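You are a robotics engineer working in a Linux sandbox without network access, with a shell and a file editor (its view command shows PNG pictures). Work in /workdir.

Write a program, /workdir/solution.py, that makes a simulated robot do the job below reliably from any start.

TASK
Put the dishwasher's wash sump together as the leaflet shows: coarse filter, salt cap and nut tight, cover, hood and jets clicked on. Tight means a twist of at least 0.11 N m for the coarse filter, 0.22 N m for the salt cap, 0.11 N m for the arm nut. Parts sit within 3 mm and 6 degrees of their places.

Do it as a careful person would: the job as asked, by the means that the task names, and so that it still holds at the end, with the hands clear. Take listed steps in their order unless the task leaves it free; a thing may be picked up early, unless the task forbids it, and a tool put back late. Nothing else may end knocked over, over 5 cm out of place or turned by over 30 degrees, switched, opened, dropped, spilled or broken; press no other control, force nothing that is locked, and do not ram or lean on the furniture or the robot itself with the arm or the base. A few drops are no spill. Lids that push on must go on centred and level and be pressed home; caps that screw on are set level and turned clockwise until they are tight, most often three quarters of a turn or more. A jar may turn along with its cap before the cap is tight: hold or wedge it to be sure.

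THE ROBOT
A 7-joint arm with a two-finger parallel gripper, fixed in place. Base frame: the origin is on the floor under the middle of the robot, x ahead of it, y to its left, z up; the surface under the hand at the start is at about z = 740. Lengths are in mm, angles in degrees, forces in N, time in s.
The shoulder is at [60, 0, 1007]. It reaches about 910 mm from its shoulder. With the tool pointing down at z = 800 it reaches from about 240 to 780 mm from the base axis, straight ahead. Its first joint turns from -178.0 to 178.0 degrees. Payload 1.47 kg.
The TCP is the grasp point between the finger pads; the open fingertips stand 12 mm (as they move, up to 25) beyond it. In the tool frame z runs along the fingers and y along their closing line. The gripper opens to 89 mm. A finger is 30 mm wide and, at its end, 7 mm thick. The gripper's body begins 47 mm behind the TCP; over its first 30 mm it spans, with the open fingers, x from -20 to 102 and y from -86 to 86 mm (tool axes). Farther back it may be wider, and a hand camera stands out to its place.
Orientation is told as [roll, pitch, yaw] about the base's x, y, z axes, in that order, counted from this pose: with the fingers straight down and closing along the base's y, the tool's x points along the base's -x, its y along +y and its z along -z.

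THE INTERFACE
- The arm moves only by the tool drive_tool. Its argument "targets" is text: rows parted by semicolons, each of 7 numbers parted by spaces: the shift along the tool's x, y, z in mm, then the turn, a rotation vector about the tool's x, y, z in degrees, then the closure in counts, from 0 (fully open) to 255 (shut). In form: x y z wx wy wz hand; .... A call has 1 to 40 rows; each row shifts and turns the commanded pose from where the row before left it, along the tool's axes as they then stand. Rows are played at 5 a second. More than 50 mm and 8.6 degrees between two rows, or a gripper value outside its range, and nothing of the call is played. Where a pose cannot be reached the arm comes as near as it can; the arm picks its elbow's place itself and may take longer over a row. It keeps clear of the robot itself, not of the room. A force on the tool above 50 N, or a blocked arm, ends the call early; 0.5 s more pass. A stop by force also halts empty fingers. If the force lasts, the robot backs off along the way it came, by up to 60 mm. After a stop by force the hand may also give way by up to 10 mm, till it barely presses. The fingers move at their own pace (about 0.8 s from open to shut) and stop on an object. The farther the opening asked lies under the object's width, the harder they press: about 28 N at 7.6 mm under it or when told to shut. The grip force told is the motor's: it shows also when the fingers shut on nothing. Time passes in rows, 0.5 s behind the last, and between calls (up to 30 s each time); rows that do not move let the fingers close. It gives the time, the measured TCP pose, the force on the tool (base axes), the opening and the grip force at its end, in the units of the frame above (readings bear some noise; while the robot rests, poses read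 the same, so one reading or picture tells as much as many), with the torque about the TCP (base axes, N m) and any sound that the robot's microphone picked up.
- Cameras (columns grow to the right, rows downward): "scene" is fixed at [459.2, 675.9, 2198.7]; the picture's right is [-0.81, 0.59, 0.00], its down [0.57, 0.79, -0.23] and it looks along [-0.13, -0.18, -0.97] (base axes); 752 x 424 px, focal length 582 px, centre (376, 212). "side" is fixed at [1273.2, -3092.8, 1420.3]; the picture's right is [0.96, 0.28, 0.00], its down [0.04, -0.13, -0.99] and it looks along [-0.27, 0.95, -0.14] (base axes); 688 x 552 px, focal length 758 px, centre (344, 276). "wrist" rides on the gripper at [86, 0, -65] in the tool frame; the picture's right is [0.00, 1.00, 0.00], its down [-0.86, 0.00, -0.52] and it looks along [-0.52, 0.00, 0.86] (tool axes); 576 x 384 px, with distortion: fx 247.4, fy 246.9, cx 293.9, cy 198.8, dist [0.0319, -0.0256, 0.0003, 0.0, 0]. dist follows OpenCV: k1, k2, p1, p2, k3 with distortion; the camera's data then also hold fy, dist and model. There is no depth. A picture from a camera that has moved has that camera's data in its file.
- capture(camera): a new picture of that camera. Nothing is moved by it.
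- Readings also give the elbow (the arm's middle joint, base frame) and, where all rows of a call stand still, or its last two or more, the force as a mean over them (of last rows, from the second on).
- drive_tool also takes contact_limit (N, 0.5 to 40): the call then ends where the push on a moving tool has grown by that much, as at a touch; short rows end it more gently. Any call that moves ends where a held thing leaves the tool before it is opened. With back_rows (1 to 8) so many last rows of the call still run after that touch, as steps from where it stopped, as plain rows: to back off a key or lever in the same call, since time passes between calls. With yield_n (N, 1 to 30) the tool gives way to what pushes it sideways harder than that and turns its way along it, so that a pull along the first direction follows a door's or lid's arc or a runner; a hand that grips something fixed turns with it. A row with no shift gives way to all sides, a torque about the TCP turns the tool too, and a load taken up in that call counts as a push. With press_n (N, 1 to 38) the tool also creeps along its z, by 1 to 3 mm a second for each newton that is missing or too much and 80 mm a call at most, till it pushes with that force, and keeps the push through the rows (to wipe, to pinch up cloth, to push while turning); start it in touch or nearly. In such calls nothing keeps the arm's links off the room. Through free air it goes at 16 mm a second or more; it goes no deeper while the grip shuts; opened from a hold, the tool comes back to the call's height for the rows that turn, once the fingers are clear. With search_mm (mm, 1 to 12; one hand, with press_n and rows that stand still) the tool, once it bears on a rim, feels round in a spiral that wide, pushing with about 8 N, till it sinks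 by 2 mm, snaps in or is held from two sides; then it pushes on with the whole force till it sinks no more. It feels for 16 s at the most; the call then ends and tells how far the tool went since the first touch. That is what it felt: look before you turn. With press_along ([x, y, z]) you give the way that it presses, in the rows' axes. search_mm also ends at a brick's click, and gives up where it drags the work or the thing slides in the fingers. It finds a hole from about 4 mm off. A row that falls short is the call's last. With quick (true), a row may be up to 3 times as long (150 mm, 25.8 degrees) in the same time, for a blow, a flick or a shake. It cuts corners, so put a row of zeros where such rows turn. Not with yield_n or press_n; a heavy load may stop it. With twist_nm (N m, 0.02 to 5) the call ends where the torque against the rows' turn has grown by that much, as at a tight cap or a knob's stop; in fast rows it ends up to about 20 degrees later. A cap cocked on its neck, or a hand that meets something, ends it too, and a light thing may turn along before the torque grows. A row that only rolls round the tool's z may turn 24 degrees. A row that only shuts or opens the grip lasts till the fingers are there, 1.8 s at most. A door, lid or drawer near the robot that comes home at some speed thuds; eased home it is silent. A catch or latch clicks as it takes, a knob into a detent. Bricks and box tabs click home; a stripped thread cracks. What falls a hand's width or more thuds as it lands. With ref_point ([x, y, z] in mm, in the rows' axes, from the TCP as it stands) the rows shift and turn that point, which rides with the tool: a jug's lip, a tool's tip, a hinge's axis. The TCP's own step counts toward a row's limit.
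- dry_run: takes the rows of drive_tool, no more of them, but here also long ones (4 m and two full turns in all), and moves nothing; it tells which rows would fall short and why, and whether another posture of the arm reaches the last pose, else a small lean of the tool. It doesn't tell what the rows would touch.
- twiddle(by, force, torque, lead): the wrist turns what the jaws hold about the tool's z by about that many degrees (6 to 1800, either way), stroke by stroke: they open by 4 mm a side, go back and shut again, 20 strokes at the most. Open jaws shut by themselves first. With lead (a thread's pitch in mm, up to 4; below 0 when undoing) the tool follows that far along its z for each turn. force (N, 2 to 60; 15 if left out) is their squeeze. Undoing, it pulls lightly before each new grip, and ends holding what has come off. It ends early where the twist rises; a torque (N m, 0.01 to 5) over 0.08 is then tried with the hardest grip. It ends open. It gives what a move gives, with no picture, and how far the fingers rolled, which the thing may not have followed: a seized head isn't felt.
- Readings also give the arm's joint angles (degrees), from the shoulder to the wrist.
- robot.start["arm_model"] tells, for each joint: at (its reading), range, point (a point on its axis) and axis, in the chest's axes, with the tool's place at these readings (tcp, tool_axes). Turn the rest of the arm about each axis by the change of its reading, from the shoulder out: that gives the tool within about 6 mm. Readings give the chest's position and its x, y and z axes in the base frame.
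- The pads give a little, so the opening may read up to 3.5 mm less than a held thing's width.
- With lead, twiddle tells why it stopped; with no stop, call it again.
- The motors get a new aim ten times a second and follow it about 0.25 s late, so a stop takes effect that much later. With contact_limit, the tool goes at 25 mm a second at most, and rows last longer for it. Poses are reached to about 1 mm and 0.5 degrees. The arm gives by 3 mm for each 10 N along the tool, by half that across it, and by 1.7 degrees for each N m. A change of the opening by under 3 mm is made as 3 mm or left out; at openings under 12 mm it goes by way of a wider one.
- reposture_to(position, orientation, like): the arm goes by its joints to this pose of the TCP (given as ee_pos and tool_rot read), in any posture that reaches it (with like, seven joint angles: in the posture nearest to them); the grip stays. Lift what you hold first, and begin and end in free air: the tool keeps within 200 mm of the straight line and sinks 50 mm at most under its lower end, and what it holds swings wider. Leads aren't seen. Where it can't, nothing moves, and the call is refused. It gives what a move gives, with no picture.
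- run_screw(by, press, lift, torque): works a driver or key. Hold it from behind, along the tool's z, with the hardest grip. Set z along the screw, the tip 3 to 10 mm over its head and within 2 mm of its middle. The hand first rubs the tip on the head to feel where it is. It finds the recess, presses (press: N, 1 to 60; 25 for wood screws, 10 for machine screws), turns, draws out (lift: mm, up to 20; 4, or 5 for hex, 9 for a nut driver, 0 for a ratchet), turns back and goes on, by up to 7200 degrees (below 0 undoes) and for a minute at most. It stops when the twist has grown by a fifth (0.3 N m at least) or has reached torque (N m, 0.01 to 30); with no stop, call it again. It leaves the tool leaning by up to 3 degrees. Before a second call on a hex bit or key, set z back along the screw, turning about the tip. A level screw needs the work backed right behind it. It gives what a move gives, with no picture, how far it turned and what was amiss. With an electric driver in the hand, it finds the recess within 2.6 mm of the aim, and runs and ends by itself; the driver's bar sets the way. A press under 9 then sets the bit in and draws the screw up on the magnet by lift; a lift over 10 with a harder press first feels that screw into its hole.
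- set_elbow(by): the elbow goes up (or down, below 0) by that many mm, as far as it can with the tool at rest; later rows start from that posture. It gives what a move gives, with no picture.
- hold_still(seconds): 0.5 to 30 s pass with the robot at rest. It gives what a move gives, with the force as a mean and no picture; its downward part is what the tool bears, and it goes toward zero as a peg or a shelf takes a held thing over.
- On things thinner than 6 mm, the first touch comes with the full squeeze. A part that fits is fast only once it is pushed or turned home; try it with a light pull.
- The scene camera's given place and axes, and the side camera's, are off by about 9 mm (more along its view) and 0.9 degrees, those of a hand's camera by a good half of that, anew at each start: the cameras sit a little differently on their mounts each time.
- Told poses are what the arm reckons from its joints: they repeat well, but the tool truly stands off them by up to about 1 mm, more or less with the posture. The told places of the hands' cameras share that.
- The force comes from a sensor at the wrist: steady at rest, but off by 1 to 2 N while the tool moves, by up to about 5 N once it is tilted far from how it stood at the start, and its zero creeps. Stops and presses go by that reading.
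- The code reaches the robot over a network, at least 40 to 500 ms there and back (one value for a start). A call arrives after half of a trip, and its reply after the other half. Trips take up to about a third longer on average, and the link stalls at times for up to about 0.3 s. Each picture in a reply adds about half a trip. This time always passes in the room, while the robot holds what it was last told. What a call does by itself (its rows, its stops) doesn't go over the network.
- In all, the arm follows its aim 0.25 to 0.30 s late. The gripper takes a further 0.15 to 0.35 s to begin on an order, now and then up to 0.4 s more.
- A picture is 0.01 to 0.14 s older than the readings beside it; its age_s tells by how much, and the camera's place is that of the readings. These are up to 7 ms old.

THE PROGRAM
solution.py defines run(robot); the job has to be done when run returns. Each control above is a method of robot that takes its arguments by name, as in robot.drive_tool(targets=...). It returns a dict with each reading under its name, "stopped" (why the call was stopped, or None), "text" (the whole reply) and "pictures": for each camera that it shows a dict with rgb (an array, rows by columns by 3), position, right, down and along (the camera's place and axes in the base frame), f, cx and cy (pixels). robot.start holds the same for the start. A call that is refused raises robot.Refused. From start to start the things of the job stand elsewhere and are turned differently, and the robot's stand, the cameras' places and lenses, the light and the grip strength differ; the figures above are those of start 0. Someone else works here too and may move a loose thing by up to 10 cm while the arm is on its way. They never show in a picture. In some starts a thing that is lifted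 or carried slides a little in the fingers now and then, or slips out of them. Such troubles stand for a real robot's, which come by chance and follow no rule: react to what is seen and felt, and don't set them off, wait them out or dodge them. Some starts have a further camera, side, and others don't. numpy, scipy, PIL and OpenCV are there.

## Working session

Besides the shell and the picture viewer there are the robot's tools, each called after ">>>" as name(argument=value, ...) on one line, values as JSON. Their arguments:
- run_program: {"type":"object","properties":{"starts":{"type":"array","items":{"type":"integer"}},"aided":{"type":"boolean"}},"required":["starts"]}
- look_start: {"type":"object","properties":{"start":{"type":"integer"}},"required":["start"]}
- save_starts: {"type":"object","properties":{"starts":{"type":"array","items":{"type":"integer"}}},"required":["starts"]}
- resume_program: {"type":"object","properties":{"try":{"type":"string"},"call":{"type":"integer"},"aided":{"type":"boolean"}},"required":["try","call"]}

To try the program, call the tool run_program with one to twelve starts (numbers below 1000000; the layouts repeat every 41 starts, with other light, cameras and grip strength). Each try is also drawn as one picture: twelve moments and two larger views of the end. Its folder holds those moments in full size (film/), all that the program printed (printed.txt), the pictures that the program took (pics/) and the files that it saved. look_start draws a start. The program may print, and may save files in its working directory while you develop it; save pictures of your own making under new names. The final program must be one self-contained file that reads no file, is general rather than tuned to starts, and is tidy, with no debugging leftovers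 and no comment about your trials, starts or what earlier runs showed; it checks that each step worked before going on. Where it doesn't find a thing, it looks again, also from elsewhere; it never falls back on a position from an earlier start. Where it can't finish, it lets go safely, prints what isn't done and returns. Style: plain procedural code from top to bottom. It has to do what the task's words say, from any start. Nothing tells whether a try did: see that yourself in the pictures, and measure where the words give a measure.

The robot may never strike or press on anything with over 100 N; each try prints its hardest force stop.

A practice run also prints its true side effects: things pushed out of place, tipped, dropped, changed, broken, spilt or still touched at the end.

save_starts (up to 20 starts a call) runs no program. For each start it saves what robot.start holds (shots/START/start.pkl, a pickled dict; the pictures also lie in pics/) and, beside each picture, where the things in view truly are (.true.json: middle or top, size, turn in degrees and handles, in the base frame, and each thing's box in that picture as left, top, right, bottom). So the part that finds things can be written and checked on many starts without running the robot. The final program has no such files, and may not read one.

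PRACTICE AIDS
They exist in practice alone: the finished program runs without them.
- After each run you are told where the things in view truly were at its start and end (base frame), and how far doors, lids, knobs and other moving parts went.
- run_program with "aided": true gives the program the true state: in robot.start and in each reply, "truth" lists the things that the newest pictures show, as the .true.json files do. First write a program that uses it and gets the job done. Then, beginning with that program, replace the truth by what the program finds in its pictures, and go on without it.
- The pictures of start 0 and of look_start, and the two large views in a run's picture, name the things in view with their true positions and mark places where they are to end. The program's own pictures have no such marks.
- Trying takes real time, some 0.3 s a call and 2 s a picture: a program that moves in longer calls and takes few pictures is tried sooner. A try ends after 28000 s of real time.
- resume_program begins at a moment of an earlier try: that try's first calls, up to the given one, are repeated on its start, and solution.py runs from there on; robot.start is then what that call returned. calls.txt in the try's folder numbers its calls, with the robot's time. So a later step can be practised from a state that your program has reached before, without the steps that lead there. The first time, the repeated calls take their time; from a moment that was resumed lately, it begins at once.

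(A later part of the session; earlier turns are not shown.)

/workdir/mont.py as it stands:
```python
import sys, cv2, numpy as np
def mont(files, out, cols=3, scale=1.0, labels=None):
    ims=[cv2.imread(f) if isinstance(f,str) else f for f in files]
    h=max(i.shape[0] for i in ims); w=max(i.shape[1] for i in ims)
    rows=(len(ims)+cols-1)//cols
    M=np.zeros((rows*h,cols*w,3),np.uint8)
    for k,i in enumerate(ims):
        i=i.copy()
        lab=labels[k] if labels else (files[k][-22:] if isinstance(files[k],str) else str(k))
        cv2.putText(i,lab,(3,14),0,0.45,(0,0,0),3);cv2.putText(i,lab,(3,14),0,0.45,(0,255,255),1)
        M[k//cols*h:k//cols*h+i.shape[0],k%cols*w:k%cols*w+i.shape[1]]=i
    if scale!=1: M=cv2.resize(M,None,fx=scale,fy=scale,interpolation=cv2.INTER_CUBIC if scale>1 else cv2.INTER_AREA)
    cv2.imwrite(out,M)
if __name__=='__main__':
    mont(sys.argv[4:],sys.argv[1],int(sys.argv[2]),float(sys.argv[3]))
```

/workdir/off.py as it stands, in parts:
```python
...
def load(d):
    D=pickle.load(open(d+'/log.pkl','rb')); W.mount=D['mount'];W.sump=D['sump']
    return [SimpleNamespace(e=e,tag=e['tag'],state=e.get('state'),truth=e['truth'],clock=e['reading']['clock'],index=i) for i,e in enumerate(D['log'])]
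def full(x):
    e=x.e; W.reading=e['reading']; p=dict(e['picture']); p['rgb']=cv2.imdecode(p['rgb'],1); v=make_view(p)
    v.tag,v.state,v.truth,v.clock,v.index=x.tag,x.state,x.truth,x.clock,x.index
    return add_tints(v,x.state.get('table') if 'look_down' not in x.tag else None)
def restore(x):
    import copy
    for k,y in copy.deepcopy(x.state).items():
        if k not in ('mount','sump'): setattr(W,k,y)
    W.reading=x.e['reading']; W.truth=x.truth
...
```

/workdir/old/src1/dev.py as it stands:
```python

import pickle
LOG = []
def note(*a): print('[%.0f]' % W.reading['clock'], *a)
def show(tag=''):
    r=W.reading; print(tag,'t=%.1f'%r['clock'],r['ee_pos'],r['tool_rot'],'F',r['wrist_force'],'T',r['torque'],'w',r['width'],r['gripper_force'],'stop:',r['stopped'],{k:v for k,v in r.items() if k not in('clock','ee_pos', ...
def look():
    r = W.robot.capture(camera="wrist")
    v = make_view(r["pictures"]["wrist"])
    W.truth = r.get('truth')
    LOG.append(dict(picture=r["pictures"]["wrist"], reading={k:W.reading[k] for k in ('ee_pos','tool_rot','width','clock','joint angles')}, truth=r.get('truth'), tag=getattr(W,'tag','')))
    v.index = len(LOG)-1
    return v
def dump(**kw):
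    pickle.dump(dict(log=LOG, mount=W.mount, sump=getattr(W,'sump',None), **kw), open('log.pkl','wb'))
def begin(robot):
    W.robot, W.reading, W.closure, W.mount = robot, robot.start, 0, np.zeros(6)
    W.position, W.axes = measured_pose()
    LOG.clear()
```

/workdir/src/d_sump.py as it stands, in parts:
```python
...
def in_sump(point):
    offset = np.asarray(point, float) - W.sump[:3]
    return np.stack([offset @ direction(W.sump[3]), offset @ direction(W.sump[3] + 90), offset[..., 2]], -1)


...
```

>>> run_program(starts=[4,5,7,8,10,12,18,19,21,22], aided=true)

```text
start 4: the program ran to its end; ended at 1715 s after 936 calls; force stops 0; side effects: none; picture: runs/035_start4/film.png
truly, at the start (base frame, mm): fine filter middle [302.0, 571.0, 763.0], turned 173.0 degrees; filter plate middle [22.0, 519.0, 749.0], turned -121.0 degrees; pump impeller middle [161.0, 493.0, 757.0], turned 169.0 degrees; pump seal middle [570.0, 305.0, 751.0], turned -33.0 degrees; check valve middle [453.0, 62.0, 756.0], turned 71.0 degrees; bearing ring middle [482.0, 171.0, 751.0], turned -33.0 degrees; spray arm middle [170.0, 316.0, 752.0], turned -50.0 degrees; coarse filter middle [355.0, 493.0, 764.0], turned -76.0 degrees; pump cover middle [139.0, 601.0, 753.0], turned -67.0 degrees; valve hood middle [378.0, 218.0, 754.0], turned -113.0 degrees; salt cap middle [316.0, 158.0, 750.0], turned -28.0 degrees; arm nut middle [646.0, 263.0, 749.0], turned -130.0 degrees; spray jet middle [420.0, 292.0, 748.0], turned -7.0 degrees; spray jet middle [406.0, 145.0, 748.0], turned -98.0 degrees; sump leaflet middle [479.0, 618.0, 873.0], turned -47.0 degrees
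truly, at the end (base frame, mm): filter plate middle [22.0, 519.0, 749.0], turned -121.0 degrees; pump impeller middle [161.0, 493.0, 757.0], turned 169.0 degrees; pump seal middle [571.0, 305.0, 751.0], turned -33.0 degrees; check valve middle [453.0, 62.0, 756.0], turned 71.0 degrees; spray arm middle [349.0, 410.0, 840.0], turned -47.0 degrees; coarse filter middle [355.0, 493.0, 764.0], turned -76.0 degrees; pump cover middle [301.0, 348.0, 779.0], turned 30.0 degrees; valve hood middle [339.0, 305.0, 775.0], turned 126.0 degrees; salt cap middle [394.0, 371.0, 780.0], turned -90.0 degrees; arm nut middle [349.0, 410.0, 856.0], turned -54.0 degrees; spray jet middle [300.0, 463.0, 852.0], turned -112.0 degrees; spray jet middle [437.0, 316.0, 852.0], turned 132.0 degrees; ring rest middle [527.0, 238.0, 744.0], turned -33.0 degrees; sump leaflet middle [479.0, 618.0, 873.0], turned -47.0 degrees
OK valve hood 218
OK pump cover 160
OK salt seal 122
OK salt cap 189
OK bearing ring 105
OK spray arm 210
OK spray jet 156
OK spray jet 123
OK spray jet 133

start 5: the program ran to its end; ended at 1010 s after 582 calls; force stops 0; side effects: none; picture: runs/035_start5/film.png
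truly, at the start (base frame, mm): fine filter middle [246.0, 666.0, 763.0], turned 109.0 degrees; filter plate middle [96.0, 497.0, 749.0], turned 40.0 degrees; pump seal middle [588.0, 270.0, 751.0], turned -57.0 degrees; check valve middle [555.0, 406.0, 756.0], turned -4.0 degrees; salt seal middle [516.0, 224.0, 751.0], turned -57.0 degrees; bearing ring middle [453.0, 183.0, 751.0], turned -57.0 degrees; spray arm middle [289.0, 296.0, 752.0], turned -45.0 degrees; coarse filter middle [444.0, 490.0, 764.0], turned -36.0 degrees; pump cover middle [357.0, 590.0, 753.0], turned 66.0 degrees; valve hood middle [752.0, 308.0, 754.0], turned -72.0 degrees; salt cap middle [582.0, 138.0, 750.0], turned -49.0 degrees; arm nut middle [631.0, 322.0, 749.0], turned -92.0 degrees; spray jet middle [433.0, 248.0, 748.0], turned -155.0 degrees; spray jet middle [674.0, 259.0, 748.0], turned -143.0 degrees; ring rest middle [520.0, 227.0, 744.0], turned -57.0 degrees; plate hoop middle [656.0, 62.0, 798.0], turned 45.0 degrees
truly, at the end (base frame, mm): fine filter middle [246.0, 666.0, 763.0], turned 109.0 degrees; filter plate middle [96.0, 497.0, 749.0], turned 40.0 degrees; pump impeller middle [263.0, 534.0, 757.0], turned -131.0 degrees; pump seal middle [590.0, 268.0, 751.0], turned -57.0 degrees; salt seal middle [464.0, 372.0, 768.0], turned 49.0 degrees; bearing ring middle [420.0, 411.0, 826.0], turned -102.0 degrees; spray arm middle [306.0, 311.0, 762.0], turned -46.0 degrees; coarse filter middle [444.0, 490.0, 764.0], turned -36.0 degrees; pump cover middle [372.0, 348.0, 779.0], turned 33.0 degrees; valve hood middle [409.0, 305.0, 775.0], turned -161.0 degrees; salt cap middle [465.0, 371.0, 780.0], turned 73.0 degrees; spray jet middle [136.0, 403.0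, 748.0], turned 60.0 degrees; spray jet middle [433.0, 248.0, 748.0], turned -155.0 degrees; ring rest middle [522.0, 225.0, 744.0], turned -57.0 degrees
OK salt seal 114
OK salt cap 336
OK bearing ring 110
[1001] FAILED spray arm
Stopped: the spray arm was not found. Not fitted: arm nut, spray jet, spray jet, spray jet.

start 7: the program ran to its end; ended at 1792 s after 927 calls; force stops 0; side effects: none; picture: runs/035_start7/film.png
truly, at the start (base frame, mm): fine filter middle [290.0, 622.0, 763.0], turned 17.0 degrees; filter plate middle [97.0, 475.0, 749.0], turned 62.0 degrees; pump impeller middle [198.0, 638.0, 757.0], turned -97.0 degrees; pump seal middle [639.0, 292.0, 751.0], turned -45.0 degrees; check valve middle [694.0, 256.0, 756.0], turned 163.0 degrees; salt seal middle [578.0, 232.0, 751.0], turned -45.0 degrees; bearing ring middle [525.0, 179.0, 751.0], turned -45.0 degrees; spray arm middle [268.0, 301.0, 752.0], turned -43.0 degrees; coarse filter middle [358.0, 570.0, 764.0], turned 49.0 degrees; pump cover middle [236.0, 532.0, 753.0], turned -137.0 degrees; valve hood middle [709.0, 332.0, 754.0], turned 108.0 degrees; salt cap middle [544.0, 311.0, 750.0], turned 91.0 degrees; arm nut middle [562.0, 143.0, 749.0], turned 12.0 degrees; spray jet middle [463.0, 161.0, 748.0], turned 46.0 degrees; spray jet middle [457.0, 265.0, 748.0], turned 132.0 degrees; spray jet middle [424.0, 143.0, 748.0], turned -151.0 degrees
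truly, at the end (base frame, mm): fine filter middle [290.0, 622.0, 763.0], turned 17.0 degrees; filter plate middle [97.0, 475.0, 749.0], turned 62.0 degrees; pump impeller middle [198.0, 638.0, 757.0], turned -97.0 degrees; salt seal middle [464.0, 372.0, 768.0], turned -21.0 degrees; spray arm middle [420.0, 410.0, 840.0], turned -45.0 degrees; coarse filter middle [358.0, 570.0, 764.0], turned 49.0 degrees; pump cover middle [372.0, 348.0, 779.0], turned 18.0 degrees; valve hood middle [409.0, 305.0, 775.0], turned -101.0 degrees; salt cap middle [465.0, 371.0, 780.0], turned 145.0 degrees; spray jet middle [511.0, 320.0, 852.0], turned 22.0 degrees; ring rest middle [584.0, 238.0, 744.0], turned -29.0 degrees; sump leaflet middle [564.0, 569.0, 873.0], turned -46.0 degrees
OK valve hood 276
OK pump cover 281
OK salt cap 192
OK arm nut 448
OK spray jet 126

start 8: the program ran to its end; ended at 1017 s after 632 calls; force stops 0; side effects: none; picture: runs/035_start8/film.png
truly, at the start (base frame, mm): fine filter middle [421.0, 445.0, 763.0], turned -81.0 degrees; filter plate middle [72.0, 507.0, 749.0], turned -37.0 degrees; pump impeller middle [327.0, 589.0, 757.0], turned -126.0 degrees; pump seal middle [586.0, 292.0, 751.0], turned -55.0 degrees; salt seal middle [517.0, 243.0, 751.0], turned -55.0 degrees; bearing ring middle [455.0, 200.0, 751.0], turned -55.0 degrees; spray arm middle [215.0, 314.0, 752.0], turned -42.0 degrees; coarse filter middle [218.0, 613.0, 764.0], turned 10.0 degrees; pump cover middle [112.0, 605.0, 753.0], turned -138.0 degrees; valve hood middle [390.0, 126.0, 754.0], turned 168.0 degrees; salt cap middle [679.0, 344.0, 750.0], turned 15.0 degrees; arm nut middle [385.0, 205.0, 749.0], turned 90.0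 degrees; spray jet middle [320.0, 133.0, 748.0], turned -173.0 degrees; spray jet middle [574.0, 217.0, 748.0], turned 131.0 degrees; spray jet middle [457.0, 269.0, 748.0], turned 37.0 degrees; ring rest middle [521.0, 246.0, 744.0], turned -55.0 degrees
truly, at the end (base frame, mm): fine filter middle [421.0, 445.0, 763.0], turned -81.0 degrees; filter plate middle [72.0, 507.0, 749.0], turned -37.0 degrees; pump seal middle [587.0, 292.0, 751.0], turned -55.0 degrees; check valve middle [147.0, 296.0, 756.0], turned 140.0 degrees; spray arm middle [350.0, 410.0, 840.0], turned -48.0 degrees; coarse filter middle [218.0, 613.0, 764.0], turned 10.0 degrees; pump cover middle [301.0, 348.0, 779.0], turned -79.0 degrees; valve hood middle [339.0, 305.0, 775.0], turned 142.0 degrees; salt cap middle [394.0, 371.0, 780.0], turned 49.0 degrees; arm nut middle [349.0, 410.0, 856.0], turned 153.0 degrees; spray jet middle [264.0, 505.0, 852.0], turned -134.0 degrees; spray jet middle [436.0, 315.0, 852.0], turned 140.0 degrees; spray jet middle [301.0, 463.0, 852.0], turned -61.0 degrees; ring rest middle [521.0, 246.0, 744.0], turned -55.0 degrees; sump leaflet middle [535.0, 619.0, 873.0], turned -38.0 degrees
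OK pump cover 185
OK salt seal 132

start 10: the program ran to its end; ended at 1018 s after 580 calls; force stops 0; side effects: none; picture: runs/035_start10/film.png
truly, at the start (base frame, mm): fine filter middle [311.0, 670.0, 763.0], turned 37.0 degrees; filter plate middle [128.0, 529.0, 749.0], turned -46.0 degrees; pump impeller middle [68.0, 592.0, 757.0], turned 63.0 degrees; pump seal middle [575.0, 359.0, 751.0], turned -31.0 degrees; check valve middle [547.0, 445.0, 756.0], turned 147.0 degrees; salt seal middle [530.0, 286.0, 751.0], turned -31.0 degrees; bearing ring middle [491.0, 222.0, 751.0], turned -31.0 degrees; spray arm middle [297.0, 383.0, 752.0], turned -50.0 degrees; coarse filter middle [227.0, 630.0, 764.0], turned -167.0 degrees; pump cover middle [169.0, 694.0, 753.0], turned -57.0 degrees; valve hood middle [777.0, 423.0, 754.0], turned 66.0 degrees; salt cap middle [610.0, 256.0, 750.0], turned -134.0 degrees; arm nut middle [555.0, 183.0, 749.0], turned -88.0 degrees; spray jet middle [471.0, 142.0, 748.0], turned 38.0 degrees; spray jet middle [428.0, 201.0, 748.0], turned -103.0 degrees; spray jet middle [384.0, 224.0, 748.0], turned -78.0 degrees
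truly, at the end (base frame, mm): fine filter middle [311.0, 670.0, 763.0], turned 37.0 degrees; filter plate middle [128.0, 529.0, 749.0], turned -46.0 degrees; pump impeller middle [68.0, 592.0, 757.0], turned 63.0 degrees; pump seal middle [576.0, 360.0, 751.0], turned -31.0 degrees; check valve middle [547.0, 445.0, 756.0], turned 147.0 degrees; spray arm middle [420.0, 481.0, 840.0], turned -44.0 degrees; coarse filter middle [227.0, 630.0, 764.0], turned -167.0 degrees; pump cover middle [372.0, 419.0, 779.0], turned -88.0 degrees; valve hood middle [409.0, 375.0, 775.0], turned -18.0 degrees; salt cap middle [465.0, 442.0, 780.0], turned 161.0 degrees; arm nut middle [420.0, 481.0, 856.0], turned -27.0 degrees; spray jet middle [328.0, 569.0, 852.0], turned 79.0 degrees; spray jet middle [368.0, 531.0, 852.0], turned 164.0 degrees; spray jet middle [512.0, 392.0, 852.0], turned -8.0 degrees; ring rest middle [534.0, 292.0, 744.0], turned -31.0 degrees; prong tip middle [542.0, 92.0, 749.0], turned -45.0 degrees
OK salt cap 190
OK spray jet 116
OK spray jet 117

start 12: the program ran to its end; ended at 1289 s after 751 calls; force stops 0; side effects: none; picture: runs/035_start12/film.png
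truly, at the start (base frame, mm): fine filter middle [209.0, 592.0, 763.0], turned 48.0 degrees; filter plate middle [129.0, 520.0, 749.0], turned -53.0 degrees; pump impeller middle [123.0, 650.0, 757.0], turned -168.0 degrees; pump seal middle [618.0, 330.0, 751.0], turned -63.0 degrees; check valve middle [470.0, 323.0, 756.0], turned 40.0 degrees; salt seal middle [542.0, 291.0, 751.0], turned -63.0 degrees; bearing ring middle [475.0, 257.0, 751.0], turned -63.0 degrees; spray arm middle [248.0, 324.0, 752.0], turned -38.0 degrees; coarse filter middle [344.0, 603.0, 764.0], turned 80.0 degrees; pump cover middle [270.0, 667.0, 753.0], turned 73.0 degrees; valve hood middle [457.0, 184.0, 754.0], turned 129.0 degrees; salt cap middle [546.0, 434.0, 750.0], turned -120.0 degrees; arm nut middle [470.0, 94.0, 749.0], turned 71.0 degrees; spray jet middle [409.0, 143.0, 748.0], turned 101.0 degrees; spray jet middle [626.0, 229.0, 748.0], turned 84.0 degrees; spray jet middle [665.0, 387.0, 748.0], turned -128.0 degrees
truly, at the end (base frame, mm): fine filter middle [209.0, 592.0, 763.0], turned 48.0 degrees; filter plate middle [129.0, 520.0, 749.0], turned -53.0 degrees; pump seal middle [613.0, 339.0, 751.0], turned -53.0 degrees; check valve middle [470.0, 323.0, 756.0], turned 40.0 degrees; salt seal middle [429.0, 407.0, 768.0], turned 2.0 degrees; spray arm middle [385.0, 445.0, 840.0], turned -46.0 degrees; coarse filter middle [344.0, 603.0, 764.0], turned 80.0 degrees; pump cover middle [337.0, 383.0, 779.0], turned 31.0 degrees; valve hood middle [374.0, 340.0, 775.0], turned 52.0 degrees; salt cap middle [429.0, 407.0, 780.0], turned 107.0 degrees; arm nut middle [385.0, 445.0, 856.0], turned 159.0 degrees; spray jet middle [474.0, 353.0, 852.0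], turned 1.0 degrees; ring rest middle [548.0, 293.0, 744.0], turned -56.0 degrees; prong tip middle [542.0, 92.0, 749.0], turned -45.0 degrees
OK salt seal 114
OK salt cap 290
OK spray jet 226

start 18: the program ran to its end; ended at 1372 s after 730 calls; force stops 0; side effects: none; picture: runs/035_start18/film.png
truly, at the start (base frame, mm): fine filter middle [313.0, 675.0, 763.0], turned -7.0 degrees; filter plate middle [248.0, 526.0, 749.0], turned 143.0 degrees; pump impeller middle [235.0, 703.0, 757.0], turned 153.0 degrees; pump seal middle [674.0, 327.0, 751.0], turned -45.0 degrees; check valve middle [686.0, 232.0, 756.0], turned 50.0 degrees; salt seal middle [614.0, 267.0, 751.0], turned -45.0 degrees; bearing ring middle [561.0, 214.0, 751.0], turned -45.0 degrees; spray arm middle [313.0, 311.0, 752.0], turned -43.0 degrees; coarse filter middle [394.0, 618.0, 764.0], turned -174.0 degrees; pump cover middle [161.0, 602.0, 753.0], turned -131.0 degrees; valve hood middle [526.0, 268.0, 754.0], turned 90.0 degrees; salt cap middle [471.0, 541.0, 750.0], turned 128.0 degrees; arm nut middle [598.0, 146.0, 749.0], turned 24.0 degrees; spray jet middle [537.0, 489.0, 748.0], turned 119.0 degrees; spray jet middle [519.0, 167.0, 748.0], turned 68.0 degrees; spray jet middle [368.0, 352.0, 748.0], turned -26.0 degrees
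truly, at the end (base frame, mm): fine filter middle [313.0, 675.0, 763.0], turned -7.0 degrees; filter plate middle [248.0, 526.0, 749.0], turned 143.0 degrees; pump impeller middle [235.0, 703.0, 757.0], turned 153.0 degrees; pump seal middle [674.0, 328.0, 751.0], turned -44.0 degrees; check valve middle [686.0, 232.0, 756.0], turned 50.0 degrees; bearing ring middle [455.0, 445.0, 826.0], turned -115.0 degrees; spray arm middle [296.0, 262.0, 752.0], turned -27.0 degrees; coarse filter middle [394.0, 618.0, 764.0], turned -174.0 degrees; pump cover middle [407.0, 383.0, 779.0], turned -17.0 degrees; valve hood middle [445.0, 340.0, 775.0], turned 53.0 degrees; salt cap middle [500.0, 407.0, 780.0], turned 77.0 degrees; arm nut middle [598.0, 146.0, 749.0], turned 24.0 degrees; spray jet middle [537.0, 489.0, 748.0], turned 119.0 degrees; spray jet middle [519.0, 167.0, 748.0], turned 68.0 degrees; spray jet middle [385.0, 349.0, 748.0], turned -17.0 degrees; ring rest middle [619.0, 270.0, 744.0], turned -44.0 degrees
OK valve hood 210
OK pump cover 206
OK salt seal 155
OK bearing ring 118
[1360] FAILED spray arm
Stopped: there is no room to grip the spray jet. Not fitted: spray arm, arm nut, spray jet, spray jet, spray jet.

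start 19: the program ran to its end; ended at 1873 s after 974 calls; force stops 0; side effects: none; picture: runs/035_start19/film.png
truly, at the start (base frame, mm): fine filter middle [216.0, 695.0, 763.0], turned -76.0 degrees; filter plate middle [42.0, 517.0, 749.0], turned 179.0 degrees; pump seal middle [553.0, 362.0, 751.0], turned -49.0 degrees; check valve middle [359.0, 269.0, 756.0], turned -12.0 degrees; salt seal middle [489.0, 306.0, 751.0], turned -49.0 degrees; bearing ring middle [433.0, 256.0, 751.0], turned -49.0 degrees; spray arm middle [182.0, 331.0, 752.0], turned -45.0 degrees; coarse filter middle [130.0, 632.0, 764.0], turned 48.0 degrees; pump cover middle [394.0, 502.0, 753.0], turned 103.0 degrees; valve hood middle [347.0, 190.0, 754.0], turned 128.0 degrees; salt cap middle [395.0, 319.0, 750.0], turned -65.0 degrees; arm nut middle [395.0, 150.0, 749.0], turned 107.0 degrees; spray jet middle [199.0, 248.0, 748.0], turned 128.0 degrees; spray jet middle [378.0, 67.0, 748.0], turned 44.0 degrees; spray jet middle [433.0, 108.0, 748.0], turned -56.0 degrees; ring rest middle [493.0, 309.0, 744.0], turned -49.0 degrees
truly, at the end (base frame, mm): fine filter middle [216.0, 695.0, 763.0], turned -76.0 degrees; filter plate middle [42.0, 517.0, 749.0], turned 179.0 degrees; pump seal middle [555.0, 361.0, 751.0], turned -47.0 degrees; check valve middle [365.0, 332.0, 756.0], turned -17.0 degrees; spray arm middle [314.0, 445.0, 840.0], turned -46.0 degrees; coarse filter middle [130.0, 632.0, 764.0], turned 48.0 degrees; pump cover middle [266.0, 383.0, 779.0], turned -140.0 degrees; valve hood middle [303.0, 340.0, 775.0], turned -63.0 degrees; salt cap middle [359.0, 407.0, 780.0], turned -27.0 degrees; arm nut middle [314.0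, 445.0, 856.0], turned -169.0 degrees; spray jet middle [404.0, 354.0, 852.0], turned 11.0 degrees; ring rest middle [496.0, 307.0, 744.0], turned -47.0 degrees; sump leaflet middle [479.0, 665.0, 873.0], turned -43.0 degrees; prong tip middle [471.0, 92.0, 749.0], turned -45.0 degrees
OK valve hood 271
OK pump cover 153
OK salt seal 151
OK salt cap 327
OK spray arm 146
OK spray jet 177
OK spray jet 121
OK spray jet 233

start 21: the program ran to its end; ended at 1750 s after 966 calls; force stops 0; side effects: none; picture: runs/035_start21/film.png
truly, at the start (base frame, mm): fine filter middle [173.0, 531.0, 763.0], turned 65.0 degrees; filter plate middle [49.0, 484.0, 749.0], turned 92.0 degrees; pump impeller middle [204.0, 432.0, 757.0], turned -28.0 degrees; pump seal middle [579.0, 298.0, 751.0], turned -49.0 degrees; check valve middle [487.0, 32.0, 756.0], turned -28.0 degrees; salt seal middle [515.0, 242.0, 751.0], turned -49.0 degrees; bearing ring middle [458.0, 193.0, 751.0], turned -49.0 degrees; spray arm middle [243.0, 287.0, 752.0], turned -41.0 degrees; coarse filter middle [345.0, 551.0, 764.0], turned 161.0 degrees; pump cover middle [331.0, 743.0, 753.0], turned 14.0 degrees; valve hood middle [486.0, 118.0, 754.0], turned 144.0 degrees; salt cap middle [538.0, 362.0, 750.0], turned -147.0 degrees; arm nut middle [407.0, 95.0, 749.0], turned -79.0 degrees; spray jet middle [347.0, 126.0, 748.0], turned 102.0 degrees; spray jet middle [425.0, 144.0, 748.0], turned -143.0 degrees; spray jet middle [376.0, 154.0, 748.0], turned 43.0 degrees
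truly, at the end (base frame, mm): fine filter middle [173.0, 531.0, 763.0], turned 65.0 degrees; filter plate middle [49.0, 484.0, 749.0], turned 92.0 degrees; pump impeller middle [204.0, 432.0, 757.0], turned -28.0 degrees; pump seal middle [580.0, 298.0, 751.0], turned -49.0 degrees; check valve middle [487.0, 32.0, 756.0], turned -28.0 degrees; spray arm middle [385.0, 375.0, 840.0], turned -45.0 degrees; coarse filter middle [345.0, 551.0, 764.0], turned 161.0 degrees; valve hood middle [374.0, 269.0, 775.0], turned 28.0 degrees; salt cap middle [429.0, 336.0, 780.0], turned 13.0 degrees; arm nut middle [385.0, 375.0, 856.0], turned -3.0 degrees; spray jet middle [476.0, 284.0, 852.0], turned 164.0 degrees; spray jet middle [334.0, 425.0, 852.0], turned -167.0 degrees; spray jet middle [294.0, 465.0, 852.0], turned 73.0 degrees; ring rest middle [520.0, 245.0, 744.0], turned -49.0 degrees; sump leaflet middle [552.0, 568.0, 873.0], turned -46.0 degrees
OK valve hood 143
[822] FAILED pump cover
OK salt seal 175
OK salt cap 186
OK spray jet 268

start 22: the program ran to its end; ended at 1312 s after 707 calls; force stops 0; side effects: none; picture: runs/035_start22/film.png
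truly, at the start (base frame, mm): fine filter middle [326.0, 785.0, 763.0], turned 120.0 degrees; filter plate middle [72.0, 553.0, 749.0], turned -38.0 degrees; pump impeller middle [134.0, 666.0, 757.0], turned -37.0 degrees; pump seal middle [568.0, 363.0, 751.0], turned -45.0 degrees; check valve middle [431.0, 336.0, 756.0], turned -128.0 degrees; salt seal middle [508.0, 303.0, 751.0], turned -45.0 degrees; bearing ring middle [455.0, 250.0, 751.0], turned -45.0 degrees; spray arm middle [241.0, 354.0, 752.0], turned -40.0 degrees; coarse filter middle [211.0, 577.0, 764.0], turned 60.0 degrees; pump cover middle [282.0, 646.0, 753.0], turned -93.0 degrees; valve hood middle [591.0, 281.0, 754.0], turned 83.0 degrees; salt cap middle [482.0, 474.0, 750.0], turned 16.0 degrees; arm nut middle [414.0, 151.0, 749.0], turned 129.0 degrees; spray jet middle [403.0, 252.0, 748.0], turned 133.0 degrees; spray jet middle [369.0, 235.0, 748.0], turned 83.0 degrees; spray jet middle [512.0, 213.0, 748.0], turned -30.0 degrees
truly, at the end (base frame, mm): filter plate middle [72.0, 553.0, 749.0], turned -38.0 degrees; pump seal middle [568.0, 363.0, 751.0], turned -45.0 degrees; check valve middle [431.0, 336.0, 756.0], turned -128.0 degrees; salt seal middle [393.0, 442.0, 768.0], turned -20.0 degrees; spray arm middle [349.0, 480.0, 840.0], turned -46.0 degrees; coarse filter middle [211.0, 577.0, 764.0], turned 60.0 degrees; pump cover middle [301.0, 419.0, 779.0], turned 36.0 degrees; valve hood middle [339.0, 375.0, 775.0], turned -111.0 degrees; salt cap middle [394.0, 442.0, 780.0], turned 22.0 degrees; arm nut middle [349.0, 481.0, 856.0], turned -106.0 degrees; spray jet middle [437.0, 387.0, 852.0], turned -90.0 degrees; ring rest middle [512.0, 307.0, 744.0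], turned -45.0 degrees; prong tip middle [506.0, 127.0, 749.0], turned -45.0 degrees; prong tip middle [471.0, 92.0, 749.0], turned -45.0 degrees
OK pump cover 126
OK bearing ring 95
OK arm nut 220
OK spray jet 111
OK spray jet 160
[1306] FAILED spray jet
```

```bash
cd /workdir; cat > f.sh <<'E'
awk -v a=$2 -v b=$3 '{t=$1; gsub(/[][]/,"",t); if (t+0>=a && t+0<=b) print}' runs/$1/notes.txt | grep -v "${4:-likely\|flip\|missing}" | cut -c1-140; echo
E
sh f.sh 035_start5 860 1001 zzz; sh f.sh 035_start18 900 1360 | head -24;  sh f.sh 035_start21 240 822; sh f.sh 035_start22 1080 1310 flip
```

```text
[868] inspect arm [-38. -22.  38.] tilt 5 score 0.17 TRUE[-66.2 -45.3 -18.8] t90 y89
[884] NARROW WAY 10 True False
[897] inspect arm [-158.  362.   51.] tilt 18 score 0.05 TRUE[ 290.3 -231.   -31.9] t90 y89
[953] inspect arm [-39. -21.  37.] tilt 5 score 0.18 TRUE[-64.7 -45.5 -18.4] t90 y89
[967] NARROW WAY 10 True False
[979] inspect arm [-160.  366.   57.] tilt 21 score 0.04 TRUE[ 294.9 -232.4  -37.9] t90 y89
[1001] LOST the spray arm was not found
[1001] FAILED spray arm

[942] inspect bearing ring [  -1. -129.    2.] tilt 0 score 0.83 TRUE[ 1.1 -1.   0.2] t180
[942] pick bearing ring [  -1. -129.    0.] tilt 0 heading -88 lean 0 cost 1 width 29
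[950] sight bearing ring 0.87 TRUE[ 1.1 -1.   0.2] t180
[966] in hand 0.50 -> 0.50 False [0. 0. 0.] tilt 0 30.1 TRUE[1.1 0.  0.4] t180 TRUE[1.1 0.  0.4] t180
[972] inserted to 105.0 of 84 [-1.1 -0.1  0.7]
[981] STOP stopped in row 3: it sank and bears again, or is held from two sides;  30.1 [453.6, 445.0, 848.8] [-0.9, 1.0, 1.2]
[981] SEARCH stopped in row 3: it sank and bears again, or is held from two sides; the commanded pose is now the measured one [453.6, 445.0,
[982] inserted to 84.0 of 84 [-1.2  0.6  1.6]
[986] SITS bearing ring score 0.51 against 0.48 TRUE[ 1.2 -1.2  0.2] t180
[986] RECOVERED bearing ring 118
[986] pick spray arm [-161.  -10.    0.] tilt 0 heading 92 lean 0 cost 1 width 43
[992] sight spray arm 0.65 TRUE[ 2.3 -0.6  0. ] t0 y92
[1006] DROPPED spray arm [ -5. -16. 154.]
[1009] LOST the spray arm slipped out of the fingers
[1080] inspect arm [-208.  -33.    9.] tilt 0 score 0.70 TRUE[ 0.7 -0.8  0. ] t0 y108
[1080] LOST there is no room to grip the spray jet
[1135] inspect spray jet [-84. -35.   8.] tilt 0 score 0.66 TRUE[ 1.5 -0.4  0. ] t0
[1135] LOST there is no room to grip the spray jet
[1193] inspect spray jet [-84. -35.   8.] tilt 0 score 0.63 TRUE[ 1.6 -0.6  0. ] t0
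[1193] LOST there is no room to grip the spray jet
[1250] inspect spray jet [-84. -35.   8.] tilt 0 score 0.66 TRUE[ 1.4 -0.6  0. ] t0
[1250] LOST there is no room to grip the spray jet
[1304] inspect spray jet [-84. -35.   8.] tilt 0 score 0.64 TRUE[ 1.6 -0.6  0. ] t0
[1304] LOST there is no room to grip the spray jet
[243] sight pump cover 0.69 TRUE[-0.3  0.9  0. ] t0
[252] set aside pump cover [127. 230.  35.] heading 101 lean 45 of 45
[257] DROPPED pump cover [222. 272. 228.]
[260] LOST the pump cover slipped out of the fingers
[301] NARROW WAY 10 True False
[312] NARROW WAY 10 True False
[326] inspect pump cover [257. 221.  35.] tilt 106 score 0.30 TRUE[ 12.8  12.6 -19.6] t175
[326] NARROW WAY 10 True False
[350] inspect pump cover [275. 222.  19.] tilt 5 score 0.75 TRUE[ 1.1 -0.6 -3.8] t175
[350] LOST there is no room to grip the pump cover
[395] NARROW WAY 10 True False
[406] NARROW WAY 10 True False
[420] inspect pump cover [245. 237.  70.] tilt 84 score 0.26 TRUE[ 33.   10.3 -54.7] t175
[420] NARROW WAY 10 True False
[441] inspect pump cover [276. 221.  17.] tilt 10 score 0.74 TRUE[-0.5 -0.7 -2.2] t175
[441] LOST there is no room to grip the pump cover
[494] NARROW WAY 10 True False
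[506] NARROW WAY 10 True False
[519] inspect pump cover [256. 221.  37.] tilt 105 score 0.29 TRUE[ 13.3  13.6 -22.3] t175
[519] NARROW WAY 10 True False
[542] inspect pump cover [276. 222.  16.] tilt 8 score 0.74 TRUE[ 0.1 -0.7 -1.4] t175
[542] LOST there is no room to grip the pump cover
[593] NARROW WAY 10 True False
[602] NARROW WAY 10 True False
[616] inspect pump cover [258. 222.  33.] tilt 106 score 0.32 TRUE[ 13.   11.4 -18.4] t175
[616] NARROW WAY 10 True False
[639] inspect pump cover [276. 222.  17.] tilt 10 score 0.74 TRUE[-0.2 -1.  -2.2] t175
[639] LOST there is no room to grip the pump cover
[688] NARROW WAY 10 True False
[698] NARROW WAY 10 True False
[710] inspect pump cover [257. 221.  35.] tilt 106 score 0.29 TRUE[ 12.6  13.2 -20.4] t175
[710] NARROW WAY 10 True False
[731] inspect pump cover [275. 222.  19.] tilt 5 score 0.74 TRUE[ 0.9 -0.6 -3.9] t175
[731] LOST there is no room to grip the pump cover
[774] NARROW WAY 10 True False
[784] NARROW WAY 10 True False
[799] inspect pump cover [244. 238.  72.] tilt 84 score 0.27 TRUE[ 33.4  10.1 -56.6] t175
[799] NARROW WAY 10 True False
[822] inspect pump cover [275. 222.  20.] tilt 5 score 0.76 TRUE[ 1.2 -0.6 -4.6] t175
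[822] LOST there is no room to grip the pump cover
[822] FAILED pump cover

[1086] inserted to 108.0 of 105 [-0.2 -0.6  1.6]
[1089] STOP stopped in row 3: it sank and bears again, or is held from two sides;  15.6 [299.2, 531.8, 870.9] [-0.5, -0.3, 3.0]
[1089] SEARCH stopped in row 3: it sank and bears again, or is held from two sides; the commanded pose is now the measured one [299.2, 531.8
[1090] inserted to 102.2 of 105 [-0.4 -0.2  3. ]
[1129] missing ['spray jet'] {'spray jet', 'bearing ring', 'pump cover', 'arm nut'}
[1129]   likely [ -56. -252.   14.] 0.21 TRUE[-16.3 136.2  98. ] t0
[1129]   likely [  40. -248.    8.] 0.102 TRUE[-81.2  65.4 104. ] t0
[1129]   likely [  -4. -260.    8.] 0.101 TRUE[-58.6 105.  104. ] t0
[1146] inspect spray jet [ -45. -258.    9.] tilt 104 score 0.18 
[1170] inspect spray jet [  43. -258.   11.] tilt 53 score 0.18 TRUE[-90.1  70.2 101. ] t0
[1193] inspect spray jet [ -18. -258.   11.] tilt 52 score 0.19 
[1222]   likely [ -56. -252.   14.] 0.21 TRUE[-16.3 136.2  98. ] t0
[1222]   likely [  40. -248.    8.] 0.102 TRUE[-81.2  65.4 104. ] t0
[1222]   likely [  -4. -260.    8.] 0.101 TRUE[-58.6 105.  104. ] t0
[1222]   likely [ -64. -272.    8.] 0.076 TRUE[-24.8 156.  104. ] t0
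[1222]   likely [   0. -236.   20.] 0.07 TRUE[-44.5  85.2  92. ] t0
[1222]   likely [  28. -144.  122.] 0.07 TRUE[  0.9   0.5 -10. ] t0
[1239] inspect spray jet [ -59. -258.    9.] tilt 78 score 0.18 
[1260] inspect spray jet [  -9. -243.   15.] tilt 102 score 0.20 TRUE[-42.9  96.3  97.3] t0
[1280] inspect spray jet [  30. -145.  112.] tilt 1 score 0.69 TRUE[-0.8 -0.1  0.1] t0
[1306] LOST the spray jet was not found
[1306] FAILED spray jet
```

```bash
cd /workdir; sh f.sh 035_start22 760 1086 "flip\|STOP\|SEARCH\|insert"; cat > x4.py <<'E'
from off import *
L=load('runs/035_start22')
ims=[]
for x in L:
    if 1090<x.clock<1130:
        v=full(x); restore(x); print(x.clock,[(in_sump(t['centre']).round().tolist(),t['tilt']) for t in x.truth if t['name']=='spray jet']); ims.append(v.rgb[...,::-1])
cv2.imwrite('m.png',np.vstack([np.hstack(ims[-7:-5]),np.hstack([ims[-2],ims[-1]])]))
E
timeout 100 python x4.py
```

```text
[833] SITS arm nut score 0.69 against 0.42 TRUE[-1.1  0.6 -0. ] t0
[833] RECOVERED arm nut 220
[833] pick spray jet [-126. -204.    0.] tilt 0 heading 132 lean 0 cost 0 width 16
[836] sight spray jet 0.72 TRUE[-0.3 -0.3 -0. ] t0
[847] DROPPED spray jet [-126. -204.   86.]
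[850] LOST the spray jet slipped out of the fingers
[880] missing ['spray jet'] {'spray jet', 'bearing ring', 'pump cover', 'arm nut'}
[880]   likely [-132. -212.    8.] 0.452 TRUE[31.7 26.8 -0. ] t0
[880]   likely [ -56. -252.   14.] 0.209 TRUE[-50.3   1.2  -6. ] t0
[880]   likely [  -4. -260.    8.] 0.106 TRUE[ 16.4 -69.   -0. ] t0
[896] inspect spray jet [-133. -213.    8.] tilt 0 score 0.71 TRUE[-0.2  0.1 -0. ] t0
[896] pick spray jet [ -91. -215.    0.] tilt 0 heading -49 lean 0 cost 1 width 16
[902] sight spray jet 0.77 TRUE[-0.4 -0.2 -0. ] t0
[917] in hand 0.05 -> 0.18 False [-0.5 -0.  -0.5] tilt 0 16.0 TRUE[0.7 0.2 1. ] t0 TRUE[0.3 0.5 0.5] t0
[917] arm yaw 91.0 0.32 TRUE[-0.1  0.6 -0. ] t0 y91
[944] pick spray jet [ -41. -321.    0.] tilt 0 heading 80 lean 0 cost 0 width 16
[947] sight spray jet 0.74 TRUE[ 0.   0.6 -0. ] t0
[961] DROPPED spray jet [ -16. -189.  154.]
[964] LOST the spray jet slipped out of the fingers
[993] missing ['spray jet'] {'spray jet', 'bearing ring', 'pump cover', 'arm nut'}
[993]   likely [ -56. -252.   14.] 0.203 TRUE[-11.3 141.2  98. ] t0
[993]   likely [  -4. -252.   14.] 0.102 TRUE[-48.  104.4  98. ] t0
[993]   likely [  40. -248.    8.] 0.1 TRUE[-76.2  70.4 104. ] t0
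[1009] inspect spray jet [ -62. -257.   11.] tilt 58 score 0.20 TRUE[-81.7 -18.6  -2.8] t0
[1029] inspect spray jet [ -12. -257.   11.] tilt 58 score 0.19 TRUE[-117.2  -54.1   -2.7] t0
[1053] inspect spray jet [  35. -258.   11.] tilt 53 score 0.18 TRUE[-79.7  80.7 101. ] t0
[1053] pick spray jet [-133. -213.    0.] tilt 0 heading 111 lean 0 cost 0 width 16
[1059] sight spray jet 0.7 TRUE[-0. -0. -0.] t0
[1077] in hand 0.45 -> 0.57 False [0.  0.  0.5] tilt 0 15.6 TRUE[-0.5 -0.2  0.6] t0 TRUE[-0.5 -0.2  1.1] t0
[1077] arm yaw 90.3 0.3 TRUE[-1.1  0.6 -0. ] t0 y91

1110.4 [([29.0, -144.0, 112.0], 0)]
1112.8 [([267.0, -453.0, 8.0], 90)]
1115.4 [([29.0, -144.0, 112.0], 0), ([35.0, 55.0, 112.0], 0)]
1118.8 [([35.0, 55.0, 112.0], 0)]
1123.2 [([35.0, 55.0, 112.0], 0)]
1127.2 [([29.0, -144.0, 112.0], 0), ([35.0, 55.0, 112.0], 0)]
1129.4 [([29.0, -144.0, 112.0], 0), ([35.0, 55.0, 112.0], 0)]
```

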